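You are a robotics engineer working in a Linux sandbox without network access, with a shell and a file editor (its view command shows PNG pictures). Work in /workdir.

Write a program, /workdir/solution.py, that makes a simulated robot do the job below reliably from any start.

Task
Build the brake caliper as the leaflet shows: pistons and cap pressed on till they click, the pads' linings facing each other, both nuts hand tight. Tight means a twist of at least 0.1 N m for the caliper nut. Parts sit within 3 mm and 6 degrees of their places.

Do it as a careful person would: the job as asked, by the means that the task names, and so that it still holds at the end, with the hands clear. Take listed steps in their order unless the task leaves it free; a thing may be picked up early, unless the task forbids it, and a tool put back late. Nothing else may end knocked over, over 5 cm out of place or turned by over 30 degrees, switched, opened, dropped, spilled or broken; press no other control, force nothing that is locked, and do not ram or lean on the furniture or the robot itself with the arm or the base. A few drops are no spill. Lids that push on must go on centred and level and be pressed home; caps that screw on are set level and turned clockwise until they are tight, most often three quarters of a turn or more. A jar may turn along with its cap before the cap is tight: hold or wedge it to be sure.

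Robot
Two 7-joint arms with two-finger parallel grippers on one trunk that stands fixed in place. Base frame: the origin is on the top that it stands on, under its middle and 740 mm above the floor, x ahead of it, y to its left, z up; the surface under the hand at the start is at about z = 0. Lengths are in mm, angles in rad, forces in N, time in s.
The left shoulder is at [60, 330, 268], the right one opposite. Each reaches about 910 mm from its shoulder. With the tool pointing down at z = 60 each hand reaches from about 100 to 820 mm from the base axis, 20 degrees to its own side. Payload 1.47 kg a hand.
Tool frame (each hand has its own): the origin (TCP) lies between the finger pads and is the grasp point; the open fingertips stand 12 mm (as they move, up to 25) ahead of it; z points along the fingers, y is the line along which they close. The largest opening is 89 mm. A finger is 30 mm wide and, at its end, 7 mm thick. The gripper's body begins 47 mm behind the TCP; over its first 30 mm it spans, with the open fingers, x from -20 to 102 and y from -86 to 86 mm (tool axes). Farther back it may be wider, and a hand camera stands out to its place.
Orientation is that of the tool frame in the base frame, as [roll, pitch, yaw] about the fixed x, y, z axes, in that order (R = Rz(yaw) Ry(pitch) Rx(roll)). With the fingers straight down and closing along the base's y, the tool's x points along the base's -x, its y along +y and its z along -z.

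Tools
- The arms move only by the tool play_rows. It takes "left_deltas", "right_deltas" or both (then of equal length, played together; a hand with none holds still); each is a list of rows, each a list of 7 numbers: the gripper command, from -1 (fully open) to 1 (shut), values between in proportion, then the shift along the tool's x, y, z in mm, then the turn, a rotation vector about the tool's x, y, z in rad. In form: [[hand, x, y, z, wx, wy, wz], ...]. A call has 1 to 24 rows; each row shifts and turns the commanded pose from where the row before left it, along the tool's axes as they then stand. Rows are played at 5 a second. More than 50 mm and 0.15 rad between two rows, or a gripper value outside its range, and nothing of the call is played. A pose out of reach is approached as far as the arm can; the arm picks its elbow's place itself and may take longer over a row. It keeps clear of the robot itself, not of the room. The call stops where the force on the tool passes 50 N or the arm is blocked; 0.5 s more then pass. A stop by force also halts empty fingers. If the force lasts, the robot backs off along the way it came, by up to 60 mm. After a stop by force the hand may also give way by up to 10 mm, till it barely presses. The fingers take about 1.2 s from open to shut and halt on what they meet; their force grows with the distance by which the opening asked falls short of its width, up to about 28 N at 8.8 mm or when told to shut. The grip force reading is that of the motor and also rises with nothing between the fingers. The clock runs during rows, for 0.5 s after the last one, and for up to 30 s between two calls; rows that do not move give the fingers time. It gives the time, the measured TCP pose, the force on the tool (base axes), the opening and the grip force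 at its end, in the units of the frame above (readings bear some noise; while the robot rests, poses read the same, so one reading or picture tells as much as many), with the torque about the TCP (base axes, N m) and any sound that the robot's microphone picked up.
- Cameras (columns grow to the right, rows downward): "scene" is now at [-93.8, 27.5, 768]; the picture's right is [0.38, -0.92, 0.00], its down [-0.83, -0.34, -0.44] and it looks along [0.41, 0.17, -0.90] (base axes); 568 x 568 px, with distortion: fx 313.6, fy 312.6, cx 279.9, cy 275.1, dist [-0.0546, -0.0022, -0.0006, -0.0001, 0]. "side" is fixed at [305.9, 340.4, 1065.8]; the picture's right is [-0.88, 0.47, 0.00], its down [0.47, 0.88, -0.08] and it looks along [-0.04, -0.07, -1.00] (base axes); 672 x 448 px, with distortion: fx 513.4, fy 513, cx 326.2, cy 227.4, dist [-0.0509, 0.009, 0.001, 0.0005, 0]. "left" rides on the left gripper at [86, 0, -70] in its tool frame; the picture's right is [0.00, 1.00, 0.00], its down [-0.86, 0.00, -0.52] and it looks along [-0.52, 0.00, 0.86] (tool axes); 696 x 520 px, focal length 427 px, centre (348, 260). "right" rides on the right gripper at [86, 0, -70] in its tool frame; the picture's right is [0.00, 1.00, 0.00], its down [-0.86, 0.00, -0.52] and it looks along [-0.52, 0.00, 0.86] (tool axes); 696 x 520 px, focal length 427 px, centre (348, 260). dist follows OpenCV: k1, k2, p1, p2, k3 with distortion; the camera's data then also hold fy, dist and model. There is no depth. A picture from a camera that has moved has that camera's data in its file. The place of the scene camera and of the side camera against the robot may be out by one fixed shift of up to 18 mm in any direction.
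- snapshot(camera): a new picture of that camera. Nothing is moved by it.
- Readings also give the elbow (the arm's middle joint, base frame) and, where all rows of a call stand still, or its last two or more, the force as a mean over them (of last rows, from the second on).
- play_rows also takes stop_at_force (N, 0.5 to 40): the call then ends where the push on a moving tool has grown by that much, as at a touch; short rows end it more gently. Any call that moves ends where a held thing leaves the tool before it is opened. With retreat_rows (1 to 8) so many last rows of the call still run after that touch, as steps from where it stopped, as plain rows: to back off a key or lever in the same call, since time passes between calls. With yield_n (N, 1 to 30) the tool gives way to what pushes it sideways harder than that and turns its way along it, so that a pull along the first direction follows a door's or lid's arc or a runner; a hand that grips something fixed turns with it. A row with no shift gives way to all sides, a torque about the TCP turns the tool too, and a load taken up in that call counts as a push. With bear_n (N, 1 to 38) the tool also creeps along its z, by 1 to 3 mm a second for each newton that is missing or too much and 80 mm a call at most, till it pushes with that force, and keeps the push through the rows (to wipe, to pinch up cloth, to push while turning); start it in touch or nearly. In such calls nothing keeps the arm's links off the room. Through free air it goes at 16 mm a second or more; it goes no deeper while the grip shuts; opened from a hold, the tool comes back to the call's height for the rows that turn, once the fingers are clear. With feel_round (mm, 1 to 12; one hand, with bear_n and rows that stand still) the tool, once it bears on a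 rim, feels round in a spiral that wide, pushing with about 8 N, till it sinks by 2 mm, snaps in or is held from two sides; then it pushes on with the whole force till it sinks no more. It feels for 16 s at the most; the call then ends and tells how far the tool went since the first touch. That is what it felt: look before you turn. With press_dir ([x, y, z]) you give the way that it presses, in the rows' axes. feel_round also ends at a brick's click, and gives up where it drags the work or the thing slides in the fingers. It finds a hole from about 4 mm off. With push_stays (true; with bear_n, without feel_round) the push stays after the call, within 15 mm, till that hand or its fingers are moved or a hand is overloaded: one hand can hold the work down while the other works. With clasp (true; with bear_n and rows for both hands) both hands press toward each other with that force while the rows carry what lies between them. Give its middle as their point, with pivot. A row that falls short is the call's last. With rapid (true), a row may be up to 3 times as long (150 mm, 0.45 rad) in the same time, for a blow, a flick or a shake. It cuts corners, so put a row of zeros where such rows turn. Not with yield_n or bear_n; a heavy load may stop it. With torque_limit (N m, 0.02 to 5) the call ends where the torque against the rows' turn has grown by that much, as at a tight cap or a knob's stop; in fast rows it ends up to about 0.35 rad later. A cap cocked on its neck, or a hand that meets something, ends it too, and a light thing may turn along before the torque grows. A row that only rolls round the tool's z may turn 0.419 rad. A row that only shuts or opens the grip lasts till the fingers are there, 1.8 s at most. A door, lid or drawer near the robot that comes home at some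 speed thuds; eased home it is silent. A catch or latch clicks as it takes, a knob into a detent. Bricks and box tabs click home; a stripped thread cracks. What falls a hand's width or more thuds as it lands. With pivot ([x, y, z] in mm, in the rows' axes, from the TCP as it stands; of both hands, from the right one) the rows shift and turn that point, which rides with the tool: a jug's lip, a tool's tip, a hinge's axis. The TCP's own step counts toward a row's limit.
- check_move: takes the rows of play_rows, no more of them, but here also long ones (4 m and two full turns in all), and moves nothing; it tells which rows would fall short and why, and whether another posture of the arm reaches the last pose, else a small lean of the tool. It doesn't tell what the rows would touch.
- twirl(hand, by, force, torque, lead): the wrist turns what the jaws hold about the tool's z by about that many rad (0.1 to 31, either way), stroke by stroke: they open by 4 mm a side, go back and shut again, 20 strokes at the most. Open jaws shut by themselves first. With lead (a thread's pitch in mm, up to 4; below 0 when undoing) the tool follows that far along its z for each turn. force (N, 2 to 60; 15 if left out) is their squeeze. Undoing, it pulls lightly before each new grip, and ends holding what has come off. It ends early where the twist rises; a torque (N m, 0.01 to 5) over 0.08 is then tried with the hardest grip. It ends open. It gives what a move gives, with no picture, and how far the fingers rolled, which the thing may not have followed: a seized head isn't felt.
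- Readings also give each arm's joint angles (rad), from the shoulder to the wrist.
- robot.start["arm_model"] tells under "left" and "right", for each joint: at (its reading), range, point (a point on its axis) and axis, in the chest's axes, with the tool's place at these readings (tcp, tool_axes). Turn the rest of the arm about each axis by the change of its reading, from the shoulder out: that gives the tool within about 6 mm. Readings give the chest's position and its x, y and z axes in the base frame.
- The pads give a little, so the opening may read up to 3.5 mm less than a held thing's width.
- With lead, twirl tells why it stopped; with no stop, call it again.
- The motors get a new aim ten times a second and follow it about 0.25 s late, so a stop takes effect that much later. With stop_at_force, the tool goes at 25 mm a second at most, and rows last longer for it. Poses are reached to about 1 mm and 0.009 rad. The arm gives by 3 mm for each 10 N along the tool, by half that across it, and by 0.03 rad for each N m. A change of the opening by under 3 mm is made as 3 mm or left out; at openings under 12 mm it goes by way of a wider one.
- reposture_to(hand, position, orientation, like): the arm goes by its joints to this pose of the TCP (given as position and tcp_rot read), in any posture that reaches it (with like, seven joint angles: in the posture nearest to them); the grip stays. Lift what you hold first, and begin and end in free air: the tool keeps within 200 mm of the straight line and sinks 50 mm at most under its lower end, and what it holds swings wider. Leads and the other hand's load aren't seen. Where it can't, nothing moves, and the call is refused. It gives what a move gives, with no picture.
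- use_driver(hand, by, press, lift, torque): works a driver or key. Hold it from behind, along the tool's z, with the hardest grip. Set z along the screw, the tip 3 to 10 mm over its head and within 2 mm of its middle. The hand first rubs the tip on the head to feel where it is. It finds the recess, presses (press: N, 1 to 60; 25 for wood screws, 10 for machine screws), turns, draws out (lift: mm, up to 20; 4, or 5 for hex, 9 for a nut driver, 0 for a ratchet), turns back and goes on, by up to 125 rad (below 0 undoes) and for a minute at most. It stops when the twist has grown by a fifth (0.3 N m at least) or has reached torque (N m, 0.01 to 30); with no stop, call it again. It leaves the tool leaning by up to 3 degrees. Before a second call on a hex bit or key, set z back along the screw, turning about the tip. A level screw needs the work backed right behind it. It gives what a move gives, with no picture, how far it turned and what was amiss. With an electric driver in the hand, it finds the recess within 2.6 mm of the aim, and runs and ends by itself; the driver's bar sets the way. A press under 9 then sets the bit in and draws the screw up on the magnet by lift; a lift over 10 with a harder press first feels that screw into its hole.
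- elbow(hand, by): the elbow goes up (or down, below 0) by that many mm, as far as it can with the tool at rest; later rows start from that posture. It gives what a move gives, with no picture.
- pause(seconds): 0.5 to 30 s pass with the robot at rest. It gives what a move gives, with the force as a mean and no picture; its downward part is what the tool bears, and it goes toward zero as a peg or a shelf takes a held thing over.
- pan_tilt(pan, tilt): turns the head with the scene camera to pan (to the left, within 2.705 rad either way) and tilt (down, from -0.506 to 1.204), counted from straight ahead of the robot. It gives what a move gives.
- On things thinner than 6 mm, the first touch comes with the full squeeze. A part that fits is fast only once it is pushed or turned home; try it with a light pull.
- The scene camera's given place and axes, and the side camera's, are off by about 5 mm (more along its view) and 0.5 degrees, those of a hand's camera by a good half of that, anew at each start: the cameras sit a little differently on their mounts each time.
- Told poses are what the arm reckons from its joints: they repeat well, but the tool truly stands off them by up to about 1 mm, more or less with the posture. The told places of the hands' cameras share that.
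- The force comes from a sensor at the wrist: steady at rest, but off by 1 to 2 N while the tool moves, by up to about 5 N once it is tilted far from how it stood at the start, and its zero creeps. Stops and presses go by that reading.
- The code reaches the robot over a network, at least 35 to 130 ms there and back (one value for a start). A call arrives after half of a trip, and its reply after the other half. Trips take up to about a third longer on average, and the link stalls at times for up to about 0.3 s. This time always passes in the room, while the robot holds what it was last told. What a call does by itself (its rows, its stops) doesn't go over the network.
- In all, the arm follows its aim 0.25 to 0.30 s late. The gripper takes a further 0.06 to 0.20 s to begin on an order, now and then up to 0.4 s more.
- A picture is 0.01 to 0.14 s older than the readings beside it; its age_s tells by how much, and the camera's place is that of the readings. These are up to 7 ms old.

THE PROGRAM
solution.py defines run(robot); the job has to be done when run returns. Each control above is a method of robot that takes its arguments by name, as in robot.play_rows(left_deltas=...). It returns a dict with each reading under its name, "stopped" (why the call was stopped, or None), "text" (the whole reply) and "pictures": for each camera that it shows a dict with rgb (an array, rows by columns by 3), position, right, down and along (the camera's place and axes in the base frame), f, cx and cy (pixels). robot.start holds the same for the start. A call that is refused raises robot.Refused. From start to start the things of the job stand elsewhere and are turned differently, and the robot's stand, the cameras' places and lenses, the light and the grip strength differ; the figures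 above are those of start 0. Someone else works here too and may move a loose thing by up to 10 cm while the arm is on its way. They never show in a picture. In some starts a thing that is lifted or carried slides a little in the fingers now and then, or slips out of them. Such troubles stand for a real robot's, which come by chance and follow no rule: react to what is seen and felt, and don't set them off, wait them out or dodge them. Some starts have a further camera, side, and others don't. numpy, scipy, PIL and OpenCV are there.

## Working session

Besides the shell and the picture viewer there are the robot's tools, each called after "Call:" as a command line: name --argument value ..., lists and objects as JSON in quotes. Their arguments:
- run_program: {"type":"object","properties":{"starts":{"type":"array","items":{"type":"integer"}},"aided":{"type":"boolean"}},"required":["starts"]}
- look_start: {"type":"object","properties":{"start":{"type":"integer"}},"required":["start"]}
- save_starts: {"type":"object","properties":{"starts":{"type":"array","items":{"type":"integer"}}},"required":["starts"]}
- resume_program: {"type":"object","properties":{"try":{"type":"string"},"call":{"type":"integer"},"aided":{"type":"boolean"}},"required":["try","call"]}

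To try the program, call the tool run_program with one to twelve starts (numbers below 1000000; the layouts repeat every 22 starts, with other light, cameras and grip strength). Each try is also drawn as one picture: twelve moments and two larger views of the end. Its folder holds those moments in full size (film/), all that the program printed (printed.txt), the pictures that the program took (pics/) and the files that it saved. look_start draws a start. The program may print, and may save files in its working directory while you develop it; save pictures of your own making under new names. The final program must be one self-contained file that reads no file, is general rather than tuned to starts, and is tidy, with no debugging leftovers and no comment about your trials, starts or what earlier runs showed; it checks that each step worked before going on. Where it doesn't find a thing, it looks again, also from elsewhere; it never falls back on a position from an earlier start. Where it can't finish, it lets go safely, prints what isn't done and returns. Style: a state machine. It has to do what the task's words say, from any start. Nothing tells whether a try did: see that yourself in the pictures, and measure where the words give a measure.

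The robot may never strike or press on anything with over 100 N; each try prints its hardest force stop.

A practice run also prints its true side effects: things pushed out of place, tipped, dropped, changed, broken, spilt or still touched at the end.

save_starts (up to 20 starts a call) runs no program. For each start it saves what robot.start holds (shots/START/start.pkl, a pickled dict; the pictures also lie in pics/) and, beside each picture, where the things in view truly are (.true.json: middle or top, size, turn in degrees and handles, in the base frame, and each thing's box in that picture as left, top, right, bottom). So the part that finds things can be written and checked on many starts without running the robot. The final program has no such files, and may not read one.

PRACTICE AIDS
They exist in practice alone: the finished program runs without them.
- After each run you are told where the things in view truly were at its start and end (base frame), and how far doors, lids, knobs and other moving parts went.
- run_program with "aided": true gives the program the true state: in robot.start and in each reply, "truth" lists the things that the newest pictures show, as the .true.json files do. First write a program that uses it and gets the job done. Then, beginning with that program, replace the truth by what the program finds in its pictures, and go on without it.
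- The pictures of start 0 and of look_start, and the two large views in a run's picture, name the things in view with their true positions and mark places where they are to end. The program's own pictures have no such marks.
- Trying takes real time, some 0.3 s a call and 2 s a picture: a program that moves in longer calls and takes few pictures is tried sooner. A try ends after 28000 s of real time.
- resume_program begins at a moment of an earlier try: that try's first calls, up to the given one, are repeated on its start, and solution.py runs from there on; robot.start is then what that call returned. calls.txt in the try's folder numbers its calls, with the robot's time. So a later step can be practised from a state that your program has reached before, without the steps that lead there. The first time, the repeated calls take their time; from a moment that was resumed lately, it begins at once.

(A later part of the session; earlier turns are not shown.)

```bash
cd /workdir && cat dev/src/e_kin.py dev/src/f_camera.py dev/src/g_arm.py
```

```text
# --------------------------------------------------------------------------- the arms' kinematics

WIDEST = 88.9
UPPER_ARM, FOREARM, WRIST = np.array([52.5, 0, 293]), np.array([-77.5, 0, 342.5]), np.array([-76, 0, 247])
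DOWN = turn(PI * Y)


def beads(*balls, step=1.0):
    """Fills a chain of balls (x, y, z, radius) with more of them, `step` radii apart."""
    balls = np.array(balls, float)
    chain = [balls[:1]]
    for a, b in zip(balls, balls[1:]):
        chain.append(np.linspace(a, b, int(np.ceil(norm(b[:3] - a[:3]) / (step * min(a[3], b[3])))) + 1)[1:])
    return np.vstack(chain)


LINK_BALLS = [
    beads((0, 0, -250, 50), (0, 0, -30, 48), (0, -15, 0, 48)),
    beads((0, 62, 0, 48), (0, 72, 90, 38), (0, 0, 175, 48), step=1.4),
    beads((-52.5, 0, -100, 46), (-48, 5, -45, 46), (0, 18, 0, 47), step=1.6),
    beads((0, -75, 0, 42), (-65, -70, 45, 40), (-77.5, 0, 100, 46), (-77.5, 0, 190, 44), step=1.2),
    beads((0, 0, -160, 42), (0, -60, -85, 27), (0, -62, 0, 34), step=1.8),
    beads((0, 0, 0, 36), (-76, 0, 8, 42), (-76, 0, 85, 42)),
]
HEAD_BALLS = np.vstack([beads((0, 0, 10, 46), (0, 0, 70, 46)), beads((45, 0, 105, 32), (-50, 10, 130, 45)),
                        beads((-15, 0, 140, 32), (-140, 0, 700, 32), step=1.5), [(-130, 0, 800, 150)]])


def finger_length(gap):
    """How far the fingertips stand ahead of the TCP: they swing forward as they close."""
    return np.sqrt(55.0 ** 2 - (gap / 2 - 9.0) ** 2) - 29.7


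def hand_balls(gap):
    """The hand as balls in the tool frame: the bulky ones, and the fine ones of the fingers."""
    half, tip = gap / 2, finger_length(gap)
    bulky = [(92, 0, -83, 23), (55, 0, -112, 14), (-42, 0, -103, 26)]
    fine = []
    for side in (1, -1):
        bulky += [(0, 24 * side, -79, 34), (0, 18 * side, -125, 39), (0, side * (44 + 0.75 * half), -45 - 0.55 * half, 14)]
        fine += [(x, side * (half + 3.4), tip - z, 3.4) for x in np.linspace(-12.6, 12.6, 7) for z in (3.4, 9, 16, 25, 36)]
        fine += [(x, side * (half + 10), tip - z, 5) for x in (-3.5, 3.5) for z in (14, 22, 31)]
        fine += [(0, side * (half + 12), tip - 43, 11), (0, side * (half + 26), tip - 59, 11)]
    return np.array(bulky, float), np.array(fine, float)


def about(axis, angles):
    """A stack of turns about y (1) or z (2)."""
    i, j = (axis + 1) % 3, (axis + 2) % 3
    turns = np.zeros((len(angles), 3, 3))
    turns[:, axis, axis] = 1
    turns[:, i, i] = turns[:, j, j] = np.cos(angles)
    turns[:, j, i] = np.sin(angles)
    turns[:, i, j] = -turns[:, j, i]
    return turns


def placed_balls(rotations, origins, balls):
    centres = balls[:, :3] @ rotations.transpose(0, 2, 1) + origins[:, None]
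    return np.concatenate([centres, np.broadcast_to(balls[:, 3:], centres.shape[:2] + (1,))], 2)


def gap_between(a, b):
    """The least distance between two sets of balls, for each entry of a stack."""
    square = (a[..., :3] ** 2).sum(-1)[..., :, None] + (b[..., :3] ** 2).sum(-1)[..., None, :] \
        - 2 * a[..., :3] @ np.swapaxes(b[..., :3], -1, -2)
    return (np.sqrt(np.maximum(square, 0)) - a[..., :, None, 3] - b[..., None, :, 3]).min((-1, -2))


class Chain:
    """One arm's joints and links. Postures are stacks of seven joint readings."""

    def __init__(self, model, chest):
        self.mirror = np.sign(model["axis"][0][2])
        self.signs = np.array([self.mirror, 1] * 3 + [self.mirror])
        self.shoulder = np.add(model["point"][0], chest)
        self.low, self.high = np.array(model["range"]).T
        self.link_balls = [balls * [1, self.mirror, 1, 1] for balls in LINK_BALLS]

    def links(self, postures):
        """Axes and origin of each link; the last is the tool."""
        angles = np.atleast_2d(postures) * self.signs + [0, 0, 0, 0, 0, 0, PI]
        axes = list(itertools.accumulate((about(2 - i % 2, angles[:, i]) for i in range(7)), np.matmul))
        shoulder = np.tile(self.shoulder, (len(angles), 1))
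        elbow = shoulder + axes[2] @ UPPER_ARM
        wrist = elbow + axes[3] @ FOREARM
        return axes, [shoulder, shoulder, elbow, elbow, wrist, wrist, wrist + axes[5] @ WRIST]

    def tool(self, posture):
        axes, origins = self.links(posture)
        return frame(axes[6][0], origins[6][0])

    def balls(self, postures, *on_tool):
        """The balls of each link, then those of each set that rides on the tool."""
        axes, origins = self.links(postures)
        return [placed_balls(axes[min(i, 6)], origins[min(i, 6)], balls)
                for i, balls in enumerate([*self.link_balls, *on_tool])]

    def headroom(self, postures):
        return np.minimum(postures - self.low, self.high - postures)

    def postures_for(self, pose):
        """Postures all along the arm's self-motion that put the tool at the pose."""
        q7 = np.linspace(self.low[6], self.high[6], 700)
        hand = pose[:3, :3] @ about(2, -q7 - PI)
        back = np.einsum("nji,nj->ni", hand, self.shoulder - pose[:3, 3] + hand @ WRIST)
        a, b = norm(UPPER_ARM), norm(FOREARM)
        found = []
        with np.errstate(invalid="ignore"):
            q4 = angle_between(UPPER_ARM, FOREARM) + np.arccos((norm(back) ** 2 - a * a - b * b) / (2 * a * b))
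            folded = -FOREARM - about(1, -q4) @ UPPER_ARM
            roll = np.arcsin(-back[:, 1] / folded[:, 0])
            for q5 in (roll, PI - roll):
                q6 = np.arctan2(folded[:, 0] * np.cos(q5), folded[:, 2]) - np.arctan2(back[:, 0], back[:, 2])
                upper = hand @ about(1, -q6) @ about(2, -q5) @ about(1, -q4)
                q1, q3 = np.arctan2(upper[:, 1, 2], upper[:, 0, 2]), np.arctan2(upper[:, 2, 1], -upper[:, 2, 0])
                q2 = np.arccos(upper[:, 2, 2])
                found += [np.c_[q1, q2, q3, q4, q5, q6, q7], np.c_[q1 + PI, -q2, q3 + PI, q4, q5, q6, q7]]
            found = ((np.vstack(found) + PI) % (2 * PI) - PI) * self.signs
            found = found[(self.headroom(found) > 0.05).all(1)]
        return found[np.unique(np.round(found[:, [0, 2, 4]] / 0.35), axis=0, return_index=True)[1]]

    def follow(self, postures, pose):
        """Where each posture gets to if the tool moves on to the pose by the least joint motion, and its miss."""
        postures = np.array(postures, ndmin=2)
        for _ in range(40):
            axes, origins = self.links(postures)
            miss = np.c_[(pose[:3, 3] - origins[6]) / 300, rotvec(pose[:3, :3] @ axes[6].transpose(0, 2, 1))]
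            if np.median(norm(miss)) < 1e-4:
                break
            joints = np.stack([axes[i][:, :, 2 - i % 2] * self.signs[i] for i in range(7)], 1)
            levers = origins[6][:, None] - np.stack([origins[i] for i in (0, 0, 0, 2, 4, 4, 6)], 1)
            jacobian = np.concatenate([np.cross(joints, levers) / 300, joints], 2)
            miss *= np.minimum(1, 0.15 / np.maximum(norm(miss), 1e-9))[:, None]
            gram = jacobian.transpose(0, 2, 1) @ jacobian + 1e-3 * np.eye(6)
            postures += (jacobian @ np.linalg.solve(gram, miss[..., None]))[..., 0]
        return postures, norm(miss) * 300


# --------------------------------------------------------------------------- the hand cameras

NOMINAL_MOUNT = shift(86, 0, -70) @ turn(-0.5433 * Y) @ turn(PI / 2 * Z)
FINGERTIP_POSE = frame(np.array([Z, X, Y]).T)


def fingertip_shape():
    """The tips of the open fingers, with only those edges that the camera sees against the background."""
    layers = []
    for side in SIDES:
        layers += [Layer(rectangle(-26, 10.97, -14.6, 14.6, 2.94), *sorted((44.4 * side, 46.4 * side)), edges="tb"),
                   Layer(rectangle(-27, 12.27, -16, 16, 4.2), *sorted((46.4 * side, 51.2 * side)))]
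    shape = Shape(layers, 1.0)
    mirrored_eye = 2 * shape.points - apply(inverse(FINGERTIP_POSE), NOMINAL_MOUNT[:3, 3])
    near_tip = shape.points[:, 0] > np.where(np.abs(shape.points[:, 2]) > 48, 0, -22)
    shape.keep(near_tip & ~shape.hides(shape.points, mirrored_eye))
    return shape


def camera_mount(picture):
    """Where a hand camera truly sits in the tool frame, told by where it sees the open fingers."""
    view, tips = View(picture, NOMINAL_MOUNT), fingertip_shape()
    axes = NOMINAL_MOUNT[:3, :3]
    slides = {depth: slide(view, tips, shift(*axes[:, 2] * depth) @ FINGERTIP_POSE, 30, outline_only=True)
              for depth in range(-7, 8)}
    depth = max(slides, key=lambda key: slides[key][0])
    pose = shift(*axes @ [*slides[depth][1] / view.scale_at(5 * Z), depth]) @ FINGERTIP_POSE
    pose = fit([view], tips, pose, [4, 4, 4, 0.01, 0.01, 0.01], outline_only=True)
    return FINGERTIP_POSE @ inverse(pose) @ NOMINAL_MOUNT


def finger_corners(gap):
    """Corners, in the tool frame, of convex pieces that cover the fingers."""
    half, tip = gap / 2, finger_length(gap)
    blade = [(15.2, -0.5, 0.8), (16.6, 1.5, -0.5), (16.6, 7.5, -0.5), (15.2, -0.5, 42), (16.6, 8, 42), (9, 20, 22)]
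    links = [(9, 20, 22), (12, -1, 40), (14, 42, 48), (20, -half, 85), (20, 50, 85)]
    return [np.array([(x * edge, side * (half + out), tip - back) for x, out, back in piece for edge in SIDES])
            for piece in (blade, links) for side in SIDES]


# --------------------------------------------------------------------------- moving the arms

class Setback(Exception):
    """A step did not work; it may be tried again."""


class Room:
    """What the arms have to keep clear of: the things on the table, the walls and the shelf overhead."""

    def __init__(self):
        self.things = []
        self.back, self.right = 635.0, -480.0

    def clearance(self, balls, ignored=()):
        centres, radii = balls[..., :3], balls[..., 3]
        x, y, z = np.moveaxis(centres, -1, 0)
        gaps = np.minimum.reduce([z, self.back - x, y - self.right, np.maximum(self.back - 270 - x, 710 - z)]) - radii
        for thing in self.things:
            near = norm(centres - thing.centre) - thing.shape.radius - radii < 50
            if thing not in ignored and near.any():
                gaps[near] = np.minimum(gaps[near], thing.distance(centres[near]) - radii[near])
        return gaps.min(-1)

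    def admits(self, tool, gaps, ignored):
        """Whether a hand can come straight down to the pose and work there with these openings."""
        for gap in gaps:
            for balls, margin in zip(hand_balls(gap), (6.0, 0.3)):
                origins = tool[:3, 3] + np.outer((0, 8, 18, 30), Z)
                if self.clearance(placed_balls(tool[None, :3, :3], origins, balls), ignored).min() < margin:
                    return False
        return True

    def all(self, *kinds):
        return [thing for thing in self.things if thing.kind in kinds]

    def floor(self, kind, point):
        """The height at which a thing of the kind is likely to rest at a point: on the table, a board or its rails."""
        if kind.wobble < 0.01:
            return 0.0
        boards = self.all(PAD_BOARD, PARTS_BOARD, BODY)
        around = np.c_[circle(15, point[:2]), np.full(48, 17)]
        if kind in (PAD, HALF) and any(board.distance(around).min() < 0 for board in boards):
            return 2 * BOARD_TOP
        return BOARD_TOP * any(board.distance([*point[:2], 4]) < 0 for board in boards)


class Rig:
    """The robot with its newest readings."""

    def __init__(self, robot):
        self.robot, self.reading, self.room = robot, robot.start, Room()
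        self.arms = [Arm(self, name) for name in ("left", "right")]

    def call(self, control, **arguments):
        self.reading = getattr(self.robot, control)(**arguments)
        return self.reading


class Arm(Chain):
    EFFORT = np.array([1.0, 1.0, 0.8, 0.8, 0.6, 0.6, 0.3])
    PARKED = {"left": (-2.2, -0.1, 0, 2.1, 0, 1.14, 0), "right": (0.05, -0.6, 0, 2.2, 0, 1.54, 0)}

    def __init__(self, rig, name):
        super().__init__(rig.reading["arm_model"][name], rig.reading["chest position"])
        self.rig, self.room, self.name = rig, rig.room, name
        self.aim, self.command = self.pose, -1.0
        self.load = self.grasp = None
        self.parked = np.array(self.PARKED[name], float)
        self.mount = camera_mount(rig.reading["pictures"][name])

    @property
    def other(self):
        return next(arm for arm in self.rig.arms if arm is not self)

    def read(self, quantity):
        return np.array(self.rig.reading[f"{self.name}_{quantity}"], float)

    @property
    def pose(self):
        return frame(Rotation.from_euler("xyz", self.read("tcp_rot")).as_matrix(), self.read("position"))

    @property
    def posture(self):
        return self.read("joint angles")

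    @property
    def gap(self):
        return float(np.clip(self.read("finger_gap"), 0, WIDEST))

    def spare(self, postures, other_posture, hand_margin=15.0):
        """By how many mm each posture keeps all safety distances."""
        fingers = [(0, side * (self.gap / 2 + out), finger_length(self.gap) - back, 18)
                   for side in SIDES for out, back in ((3, 11), (12, 38))]
        if self.load:
            fingers += [(*point, 3) for point in apply(self.grasp, self.load.shape.points[::15])]
        *links, bulky, fingers = self.balls(postures, hand_balls(self.gap)[0], np.array(fingers))
        hand, inner = np.hstack([bulky, fingers]), np.hstack(links[:3])
        foreign = np.hstack([*self.other.balls(other_posture, hand_balls(WIDEST)[0]), HEAD_BALLS[None]])
        return np.min([gap_between(links[3], np.hstack(links[:2])) * 3 - 140,
                       gap_between(links[4], inner) - 34,
                       gap_between(np.hstack([links[5], hand]), inner) - 25,
                       gap_between(bulky, np.hstack(links[3:5])) * 2 - 30,
                       gap_between(np.hstack([*links[2:], hand]), foreign) - 32,
                       self.room.clearance(np.hstack(links[1:]), [self.load]) - 22,
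                       self.room.clearance(hand, [self.load]) - hand_margin,
                       self.headroom(np.atleast_2d(postures)).min(1) * 200 - 10], axis=0)

    def effort(self, a, b):
        return norm((a - b) * self.EFFORT)

    def posture_for(self, poses, start=None):
        """The best posture at the first pose from which the tool can go on through the others, and its cost."""
        first = postures = self.postures_for(poses[0])
        spare = np.full(len(first), 25.0)
        for index, pose in enumerate(poses):
            if len(first) == 0:
                break
            postures, miss = self.follow(postures, pose)
            spare = np.minimum(spare, self.spare(postures, self.other.parked, -100 if index else 15))
            kept = (spare > 0) & (miss < 1)
            first, postures, spare = first[kept], postures[kept], spare[kept]
        if len(first) == 0:
            return None, np.inf
        costs = self.effort(first, self.posture if start is None else start) + self.effort(first, postures) - spare / 25 + 1
        return first[costs.argmin()], costs.min()

    def route_to(self, goal):
        """Postures that lead clear of everything to the goal: two random trees grow till they meet."""
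        start, chance = self.posture, np.random.default_rng(0)
        cramped = self.spare(start, self.other.posture)[0] - 2

        def advance(a, b):
            line = np.linspace(a, b, int(np.abs(b - a).max() / 0.035) + 2)
            clear = self.spare(line, self.other.posture) > np.minimum(0, cramped + 40 * np.abs(line - start).max(1))
            return clear.all(), b if clear.all() else line[int(clear.argmin() * 0.8)]

        def grow(tree, target):
            branch = min(tree, key=lambda path: self.effort(path[-1], target))
            arrived, end = advance(branch[-1], target)
            tree.append([*branch, end])
            return arrived

        trees = [[[start]], [[goal]]]
        for attempt in range(600):
            one, other = trees[::1 if attempt % 2 else -1]
            target = one[0][0] + (other[0][0] - one[0][0]) * chance.random() * min(attempt, 1)
            grow(one, np.clip(target + chance.normal(0, min(0.03 * attempt, 1.2), 7), self.low, self.high))
            if grow(other, one[-1][-1]):
                path, route = trees[0][-1] + trees[1][-1][-2::-1], [start]
                while len(path) > 1:
                    path = path[next((i for i in range(len(path) - 1, 1, -1) if advance(path[0], path[i])[0]), 1):]
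                    route += list(np.linspace(route[-1], path[0], int(self.effort(route[-1], path[0]) / 0.9) + 2)[1:])
                return route[1:]
        raise Setback(f"no clear way for the {self.name} arm")

    def travel(self, goal):
        for posture in self.route_to(goal):
            pose = self.tool(posture)
            reply = self.rig.call("reposture_to", hand=self.name, position=pose[:3, 3].tolist(), like=posture.tolist(),
                                  orientation=Rotation.from_matrix(pose[:3, :3]).as_euler("xyz").tolist())
            self.aim = self.pose if reply["stopped"] else pose
            if reply["stopped"]:
                raise Setback(reply["stopped"])

    def park(self):
        if self.effort(self.posture, self.parked) > 0.2:
            self.travel(self.parked)

    def reach(self, poses):
        """Brings the tool to the first pose, in a posture from which it can go on through the others."""
        posture, _ = self.posture_for(poses)
        if posture is None:
            raise Setback(f"out of the {self.name} arm's reach")
        self.other.park()
        self.travel(posture)

    def rows_to(self, pose, step):
        change = difference(inverse(self.aim) @ pose, np.eye(4))
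        count = int(max(norm(change[:3]) / step, norm(change[3:]) / 0.12)) + 1
        return [[self.command, *turn(-change[3:] * i / count)[:3, :3] @ change[:3] / count, *change[3:] / count]
                for i in range(count)]

    def play(self, rows, **options):
        for first in range(0, len(rows), 24):
            part = np.array(rows[first:first + 24], float).tolist()
            reply = self.rig.call("play_rows", **{f"{self.name}_deltas": part}, **options)
            if reply["stopped"]:
                break
        return reply

    def move(self, pose, step=25.0, rest=0, **options):
        """Moves the tool straight to the pose and tells whether it was stopped on the way."""
        stopped = self.play(self.rows_to(pose, step) + self.still(rest), **options)["stopped"]
        off = norm(difference(self.pose, pose) * [1, 1, 1, 100, 100, 100])
        self.aim = self.pose if stopped or off > 2 else pose
        return bool(stopped)

    def still(self, count=1):
        return [[self.command, 0, 0, 0, 0, 0, 0]] * count

    def open_to(self, gap):
        self.command = float(np.clip(1 - 2 * gap / WIDEST, -1, 1))
        return self.play(self.still())

    def look(self):
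        self.rig.call("pause", seconds=0.5)
        picture = self.rig.robot.snapshot(camera=self.name)["pictures"][self.name]
        view = View(picture, self.pose @ self.mount)
        for finger in finger_corners(self.gap):
            view.blank(apply(self.pose, finger))
        return view
```

```bash
cd /workdir && cat dev/src/j_plan.py dev/src/k_job.py
```

```text
# --------------------------------------------------------------------------- choosing views, grasps and places

@dataclass
class Grip:
    """Where the jaws take a part, and how far behind their tips that point lies.

    `faces` are the turns about its z at which it offers that width, `twins` those that leave it looking the same.
    """

    point: tuple
    width: float
    inset: float
    faces: range
    twins: range


ANY_TURN, HALF_TURN, NO_TURN = range(0, 360, 15), range(0, 360, 180), range(1)
GRIPS = {PISTON: Grip((0, 0, 19), 32, 6, ANY_TURN, ANY_TURN),
         PIN: Grip((0, 0, 38), 6.8, 8, ANY_TURN, ANY_TURN),
         PAD: Grip((0, -7.25, 4.5), 37, 3.7, HALF_TURN, NO_TURN),
         HALF: Grip((0, 0, 12), 56, 8, HALF_TURN, HALF_TURN),
         NUT: Grip((0, 0, 7), 13, 4.8, range(0, 360, 60), ANY_TURN),
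         CAP: Grip((0, 0, 8), 12.2, 5, ANY_TURN, ANY_TURN)}
HOVER = 50.0
STROKE = 2 * PI / 3


@dataclass
class Plan:
    """An arm, the part's pose in its tool frame, the opening to come with, and a stop on the table if one is needed."""

    arm: Arm
    grasp: np.ndarray
    opening: float
    layover: np.ndarray = None


def lean_of(tool):
    return angle_between(tool[:3, 2], -Z)


def descent(tool, height=HOVER):
    return [shift(z=height) @ tool, tool]


def viewpoint(target, bearing, distance, lean):
    """The tool pose at which the hand camera looks at the target from that distance."""
    return shift(*target) @ turn(Z * bearing) @ turn(Y * lean) @ DOWN @ shift(*-apply(NOMINAL_MOUNT, distance * Z))


def viewpoint_pair(arms, target, distance, variant=0):
    """An arm and two of its postures that show the target from different sides."""
    best = np.inf, None, None
    for farther, arm, lean in itertools.product((0, 50, 110), arms, (0.0, 0.3, 0.75)):
        if best[0] < 2.5 + farther / 25 + 3 * lean:
            continue
        for bearing in np.arange(8) * PI / 4 + 0.3 * variant:
            first, second = (viewpoint(target, bearing + side * 0.6, distance + farther, lean) for side in SIDES)
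            posture, cost = arm.posture_for([first])
            if cost < best[0]:
                following, more = arm.posture_for([second], posture)
                cost += more + farther / 25 + 3 * lean + 2 * np.cos(bearing - 2.4 * variant) * (variant > 0)
                best = min(best, (cost, arm, [posture, following]), key=lambda entry: entry[0])
    if best[1] is None:
        raise Setback("no way to look at it")
    return best[1:]


def holds(part):
    """Tool poses at which the jaws would hold the part as it lies."""
    grip, axis = GRIPS[part.kind], part.pose[:3, 2]
    if abs(axis[2]) > 0.6:
        down, ends = -axis * np.sign(axis[2]), (0,)
        closings = [part.pose[:3, :3] @ turn(Z * angle)[:3, 1] for angle in np.radians(grip.faces)]
    else:
        down, ends = -Z, (0, -30)
        closings = [unit(np.cross(axis, Z)) * side for side in SIDES]
    for closing, lean, end in itertools.product(closings, np.radians((0, 10, -10, 20, -20, 30, -30, 45, -45)), ends):
        jaws = frame(np.c_[np.cross(closing, down), closing, down], apply(part.pose, grip.point)) @ turn(Y * lean)
        low_corner = np.clip(end - 40 * jaws[2, 0], -11, 11) * (part.kind not in (PAD, HALF))
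        yield jaws @ shift(-low_corner, 0, grip.inset - finger_length(grip.width))


def pickups(rig, part, tools):
    """Those of the tool poses that an arm can take the part at: (cost, plan) pairs, the cheapest first."""
    width, found = GRIPS[part.kind].width, []
    for tool in tools:
        play = next((play for play in (16, 8) if rig.room.admits(tool, (width, width + play), [part])), None)
        for arm in rig.arms if play else ():
            posture, cost = arm.posture_for(descent(tool))
            if posture is not None:
                found.append((cost + 16 / play + 4 * (posture[5] < 0), Plan(arm, inverse(tool) @ part.pose, width + play)))
    return sorted(found, key=lambda entry: entry[0])


def approach(arm, grasp, part, step, body):
    """How the arm best brings a part so held to its seat: the seat's twin in the body's frame, and the tool's way."""
    grip, best = GRIPS[part.kind], (np.inf, None, None)
    for angle in np.radians(grip.twins):
        seat = step.seat @ turn(Z * angle)
        tool = body.pose @ shift(z=step.let_go) @ seat @ inverse(grasp)
        way = descent(tool, step.entry - step.let_go + HOVER)
        if part.kind is NUT:
            way += [tool @ turn(Z * STROKE * share) for share in (0.35, 0.7, 1.05)]
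        if all(arm.room.admits(pose, (grip.width, grip.width + 10), [part]) for pose in way[1:]):
            outlook = abs(tool[:3, 0] @ body.pose[:3, 0]) * (part.kind is PIN)
            best = min(best, (arm.posture_for(way)[1] + outlook, seat, way), key=lambda entry: entry[0])
    return best[1:]


def direct_plan(rig, part, step, body):
    """A grasp with which one arm can take the part and also seat it; the more upright the hand, the better."""
    by_lean = {}
    for tool in holds(part):
        seated = step.seat @ inverse(part.pose) @ tool
        if part.kind is not NUT or norm((seated - step.seat)[:2, 3]) + 10 * lean_of(seated) < 1:
            by_lean.setdefault(round(np.degrees(lean_of(seated)) / 5) * 5, []).append(tool)
    for lean in sorted(lean for lean in by_lean if lean <= step.most_lean):
        for _, plan in pickups(rig, part, by_lean[lean])[:8]:
            if approach(plan.arm, plan.grasp, part, step, body)[0] is not None:
                return plan
    return None


def free_spots(room, part):
    """Level, empty places where the part could be set down, the handiest first."""
    spots = []
    for place in itertools.product(range(180, 381, 20), range(-460, 500, 20)):
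        ring = np.vstack([circle(part.shape.radius * size + more, place, 16) for size, more in ((0.4, 0), (1, 0), (1, 10))])
        floors = {room.floor(NUT, point) for point in ring[-16::2]}
        if len(floors) == 1 and room.clearance(np.c_[ring, np.tile((min(floors) + 5, 0), (48, 1))], [part]) > 4.5:
            spots.append(np.array([*place, min(floors)]))
    spots.sort(key=lambda spot: norm(spot[:2] - (290, part.centre[1] / 3)))
    kept = []
    for spot in spots:
        if all(norm(spot - other) > 45 for other in kept):
            kept.append(spot)
    return kept[:12]


def layover_plan(rig, part, step):
    """A grasp and a place on the table where the part can be left more upright or within better reach."""
    grip, spots, options = GRIPS[part.kind], free_spots(rig.room, part), []
    up = step.seat[2, :3]
    tilt = angle_between(part.pose[:3, :3] @ up, Z)
    for cost, plan in pickups(rig, part, holds(part)):
        level = aligning(plan.grasp[:3, :3] @ up, -Z)
        for pitch in [level, *(turn(Y * angle) for angle in np.radians(range(-60, 61, 5)))]:
            lying = resting(part.shape, frame((DOWN @ pitch @ plan.grasp)[:3, :3]))
            left_over = angle_between(lying[:3, :3] @ up, Z)
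            tool = shift(300) @ lying @ inverse(plan.grasp)
            if left_over < max(tilt - 0.8, 0.01) and Room().admits(tool, (grip.width, grip.width + 14), []):
                options.append((cost + 15 * left_over + 2 * lean_of(tool), plan, lying))
    for _, plan, lying in sorted(options, key=lambda option: option[0])[:25]:
        for spot in spots:
            places = [shift(*spot) @ turn(Z * bearing) @ lying for bearing in np.arange(12) * PI / 6]
            tools = [place @ inverse(plan.grasp) for place in places]
            costs = [plan.arm.posture_for(descent(tool))[1]
                     if rig.room.admits(tool, (grip.width, grip.width + 14), [part]) else np.inf for tool in tools]
            if min(costs) < np.inf:
                return Plan(plan.arm, plan.grasp, plan.opening, places[np.argmin(costs)])
    raise Setback(f"no way to take the {part.kind.name}")


# --------------------------------------------------------------------------- the job

@dataclass(eq=False)
class Step:
    """A part's seat in the body's frame; it engages `entry` mm above it, and is let go `let_go` mm above it."""

    name: str
    kind: Kind
    seat: np.ndarray
    entry: float
    let_go: float
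    most_lean: float
    part: Thing = None
    done: bool = False


def leaflet_steps():
    return [*(Step("piston", PISTON, shift(*bore, 38), 18, 8, 30) for bore in BORES),
            *(Step("pin", PIN, shift(*hole, 38), 18, 0, 50) for hole in PIN_HOLES),
            Step("pad with its lining up", PAD, shift(0, 2, 58), 25, 0, 20),
            Step("pad with its lining down", PAD, shift(0, 2, 76) @ turn(PI * Y), 16, 0, 20),
            Step("outer half", HALF, shift(z=TOWER_TOP), STUD_TOP - TOWER_TOP, 0, 20),
            *(Step("nut", NUT, shift(*stud, TOWER_TOP + 22), 14, 0, 0) for stud in STUDS),
            Step("cap", CAP, shift(z=TOWER_TOP + 27), 9, 0, 10)]


class Job:
    """The state machine: each state is a method that returns the next one."""

    def __init__(self, robot):
        self.rig = Rig(robot)
        self.room = self.rig.room
        self.steps = leaflet_steps()
        self.body = self.part = self.plan = None
        self.setbacks = 0

    @property
    def step(self):
        return next((step for step in self.steps if not step.done), None)

    @property
    def fitted(self):
        return [step.part for step in self.steps if step.part]

    def run(self):
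        state = self.scan_room
        while state:
            try:
                state = state()
            except (Setback, self.rig.robot.Refused) as setback:
                print("setback:", setback)
                self.setbacks += 1
                state = self.recover if self.setbacks < 3 else None

    # ---- looking

    def views_of(self, target, distance, arms=None):
        arm, postures = viewpoint_pair(arms or self.rig.arms, target, distance, self.setbacks)
        arm.other.park()
        views = []
        for posture in postures:
            arm.travel(posture)
            views.append(arm.look())
        return views

    def set_body(self, pose):
        change = pose @ inverse(self.body.pose)
        for thing in [self.body, *self.fitted]:
            thing.pose = change @ thing.pose

    def refit_body(self, views):
        pose = search(views[0], BODY_SHAPE, [self.body.pose @ turn(Z * angle) for angle in (0, 0.02, -0.02)], 6, self.fitted)[0][1]
        pose = fit(views, BODY_SHAPE, pose, [5, 5, 1, 0.003, 0.003, 0.05], (6, *FINE), self.fitted)
        if rated(views, BODY, pose, self.fitted).score < 0.45:
            raise Setback("the body is not where it was")
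        self.set_body(pose)

    def refit_grasp(self, view):
        arm = self.plan.arm
        own = View(view.picture, arm.mount)
        arm.grasp = fit([own], self.part.shape, arm.grasp, [0.15, 0.15, 1, 0.01, 0.05, 0.02], (6, *FINE))

    # ---- states

    def scan_room(self):
        unknown = Shape([Layer(rectangle(130, 700, -700, 700), 0, 150), Layer(rectangle(400, 700, -200, 700), 0, 255)], 100)
        self.room.things = [Thing(Kind("unknown", unknown, any_colour, 0, []), np.eye(4))]
        for arm in self.rig.arms:
            arm.park()
        self.rig.call("pan_tilt", pan=0.15, tilt=1.1)
        picture = self.rig.robot.snapshot(camera="scene")["pictures"]["scene"]
        view = View(picture, frame(np.transpose([picture[key] for key in ("right", "down", "along")]), picture["position"]))
        self.scenery = recognised(view, LEAFLET, LEAFLET.upright, self.room, [], np.array([(380, -250), (680, 550)]), 2)[:1]
        self.scenery += cloth_in(view)
        return self.survey

    def survey(self):
        views = []
        for y in (-320, -80, 400, 160):
            arm = self.rig.arms[y < 0]
            arm.reach([shift(215, y + 15 * (y < -300), 335) @ turn(Y * 0.36) @ DOWN @ shift(*-NOMINAL_MOUNT[:3, 3])])
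            views.append(arm.look())
        self.room.things = list(self.scenery)
        for kind in (BODY, PAD_BOARD, PARTS_BOARD, HALF, PAD, PISTON, CAP, NUT):
            count = max(1, sum(step.kind is kind for step in self.steps))
            ways = kind.upright + kind.fallen * (kind is NUT)
            found = [thing for view in views for thing in recognised(view, kind, ways, self.room, self.room.things, places=count + 1)]
            for thing in sorted(found, key=lambda thing: -thing.score):
                known = self.room.all(kind)
                if len(known) < count and all(norm(thing.centre - other.centre) > 1.4 * kind.shape.radius for other in known):
                    self.room.things.append(thing)
        self.body = self.room.all(BODY)[0]
        board = self.room.all(PAD_BOARD)[0]
        self.room.things += [Thing(PIN, board.pose @ shift(*socket, BOARD_TOP)) for socket in SOCKETS]
        self.room.back, self.room.right = board.centre[0] + 405, min(board.centre[1] - 905, -480)
        return self.inspect

    def inspect(self):
        step = self.step
        if step is None:
            return self.finish
        loose = [thing for thing in self.room.all(step.kind) if thing not in self.fitted]
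        self.part = part = max(loose, key=lambda thing: thing.pose[2, 2] * step.seat[2, 2] + thing.score)
        self.views = views = self.views_of(part.centre, 160 + part.shape.radius / 2)
        others = [thing for thing in self.room.things if thing is not part]
        poses = [(view, search(view, part.shape, [part.pose], 5, others)[0][1]) for view in views]
        if part.kind is not PIN:
            area = part.centre[:2] + [[-25], [25]]
            poses += [(view, thing.pose) for view in views
                      for thing in recognised(view, part.kind, part.kind.upright + part.kind.fallen, self.room, others, area, 2)[:3]]
        found = pinned_down(views, part.kind, poses, others)
        if found.score < 0.5:
            raise Setback(f"the {step.name} is not where it was")
        part.pose, part.score = found.pose, found.score
        if abs(part.pose[2, 2]) > 0.997 and part.kind not in (PIN, HALF):
            part.pose = nudged(part.pose, np.r_[0, 0, 0, rotvec(aligning(part.pose[:3, 2], Z * np.sign(part.pose[2, 2])))])
            part.pose = fit(views, part.shape, part.pose, [2, 2, 2, 1e-4, 1e-4, 0.1], FINE, others)
        return self.pick

    def pick(self):
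        part, grip = self.part, GRIPS[self.part.kind]
        self.plan = plan = direct_plan(self.rig, part, self.step, self.body) or layover_plan(self.rig, part, self.step)
        arm = plan.arm
        arm.reach(descent(part.pose @ inverse(plan.grasp)))
        view = arm.look()
        others = [thing for thing in self.room.things if thing is not part]
        pose = search(view, part.shape, [part.pose], 3, others)[0][1]
        pose = fit([view], part.shape, pose, [2, 2, 0.05, 1e-4, 1e-4, 0.02], FINE, others)
        if rated([view], part.kind, pose, others).score < 0.45:
            raise Setback(f"the {part.kind.name} is not where it was")
        part.pose = pose
        tool = pose @ inverse(plan.grasp)
        arm.open_to(plan.opening)
        if arm.move(shift(z=20) @ tool, 10) or arm.move(tool, 3, stop_at_force=5):
            raise Setback(f"the fingers met something by the {part.kind.name}")
        arm.open_to(0)
        if abs(arm.gap - grip.width) > 5:
            raise Setback(f"missed the {part.kind.name}")
        arm.load, arm.grasp = part, plan.grasp.copy()
        arm.grasp[[0, 2], 3] = (inverse(arm.pose) @ pose)[[0, 2], 3]
        if arm.move(shift(z=HOVER) @ tool, 8):
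            raise Setback(f"could not lift the {part.kind.name}")
        return self.insert if plan.layover is None else self.set_down

    def set_down(self):
        arm = self.plan.arm
        way = descent(self.plan.layover @ inverse(arm.grasp))
        arm.reach(way)
        arm.move(shift(z=8) @ way[1], 8)
        arm.move(way[1], 1, stop_at_force=3)
        self.part.pose = self.plan.layover
        self.release(14)
        return self.inspect

    def release(self, play):
        arm = self.plan.arm
        arm.open_to(GRIPS[self.part.kind].width + play)
        arm.load = None
        arm.move(shift(z=HOVER) @ arm.aim, 10)
        arm.open_to(WIDEST)

    def insert(self):
        arm, step, part = self.plan.arm, self.step, self.part
        seat, way = approach(arm, arm.grasp, part, step, self.body)
        if seat is None:
            raise Setback("the seat is out of reach")
        arm.reach(way)

        def above(height):
            return self.body.pose @ shift(z=height) @ seat @ inverse(arm.grasp)

        def height():
            return (inverse(self.body.pose) @ arm.pose @ arm.grasp - seat)[2, 3]

        for next_height in (step.entry + 8, step.entry + 4):
            view = arm.look()
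            self.refit_grasp(view)
            view.blank(apply(arm.pose @ arm.grasp, part.shape.corners))
            self.refit_body([view])
            arm.move(above(next_height), 8)
        if not arm.move(above(step.entry - 4), 1, stop_at_force=4):
            arm.move(above(step.let_go - 3), 1.5, stop_at_force=5)
        log("height", height(), DP(arm.pose @ arm.grasp, self.body.pose @ seat), arm.read("force")); truth(self)
        arm.look()
        step.part = part
        part.pose = self.body.pose @ seat
        if part.kind is NUT:
            return self.screw
        self.release(8)
        return self.press if part.kind in (PISTON, CAP) else self.check

    def press(self):
        arm, step = self.plan.arm, self.step
        gap = 18 if step.kind is PISTON else 0
        top = apply(step.part.pose, (0, 0, step.part.shape.corners[:, 2].max()))
        tool = shift(*top) @ turn(Z * heading(-arm.pose[:3, 0])) @ DOWN @ shift(z=-finger_length(gap))
        arm.open_to(gap)
        arm.reach(descent(tool))
        arm.move(shift(z=step.entry + 2) @ tool, 10)
        arm.move(shift(z=-3) @ tool, 1.5, stop_at_force=4)
        for force in (15, 25, 38):
            reply = arm.play(arm.still(8), bear_n=force)
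            log(force, DP(arm.pose, tool), arm.read("force"), [l for l in reply["text"].split("\n") if not l.startswith(("left", "right", "chest", "head", "time"))])
        arm.aim = arm.pose
        arm.move(shift(z=HOVER) @ tool, 10)
        arm.open_to(WIDEST)
        return self.check

    def screw(self):
        arm = self.plan.arm
        for _ in range(3):
            reply = self.rig.call("twirl", hand=arm.name, by=12, force=20, torque=0.25, lead=1.25)
            log(P(arm.pose), arm.posture, arm.gap, [l for l in reply["text"].split("\n") if not l.startswith(("left_", "right_", "chest", "head", "time"))]); truth(self)
            if reply["stopped"]:
                break
        arm.aim = arm.pose
        self.release(12)
        return self.check

    def check(self):
        step = self.step
        views = self.views_of(step.part.centre, 170)
        self.refit_body(views)
        others = [self.body, *self.fitted[:-1]]
        found = pinned_down(views, step.kind, [(views[0], step.part.pose)], others)
        log("check", found.score, DP(inverse(self.body.pose) @ found.pose, step.seat)); truth(self)
        step.done, self.setbacks = True, 0
        return self.inspect

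    def recover(self):
        return None

    def finish(self):
        for arm in self.rig.arms:
            arm.park()


def run(robot):
    Job(robot).run()
```

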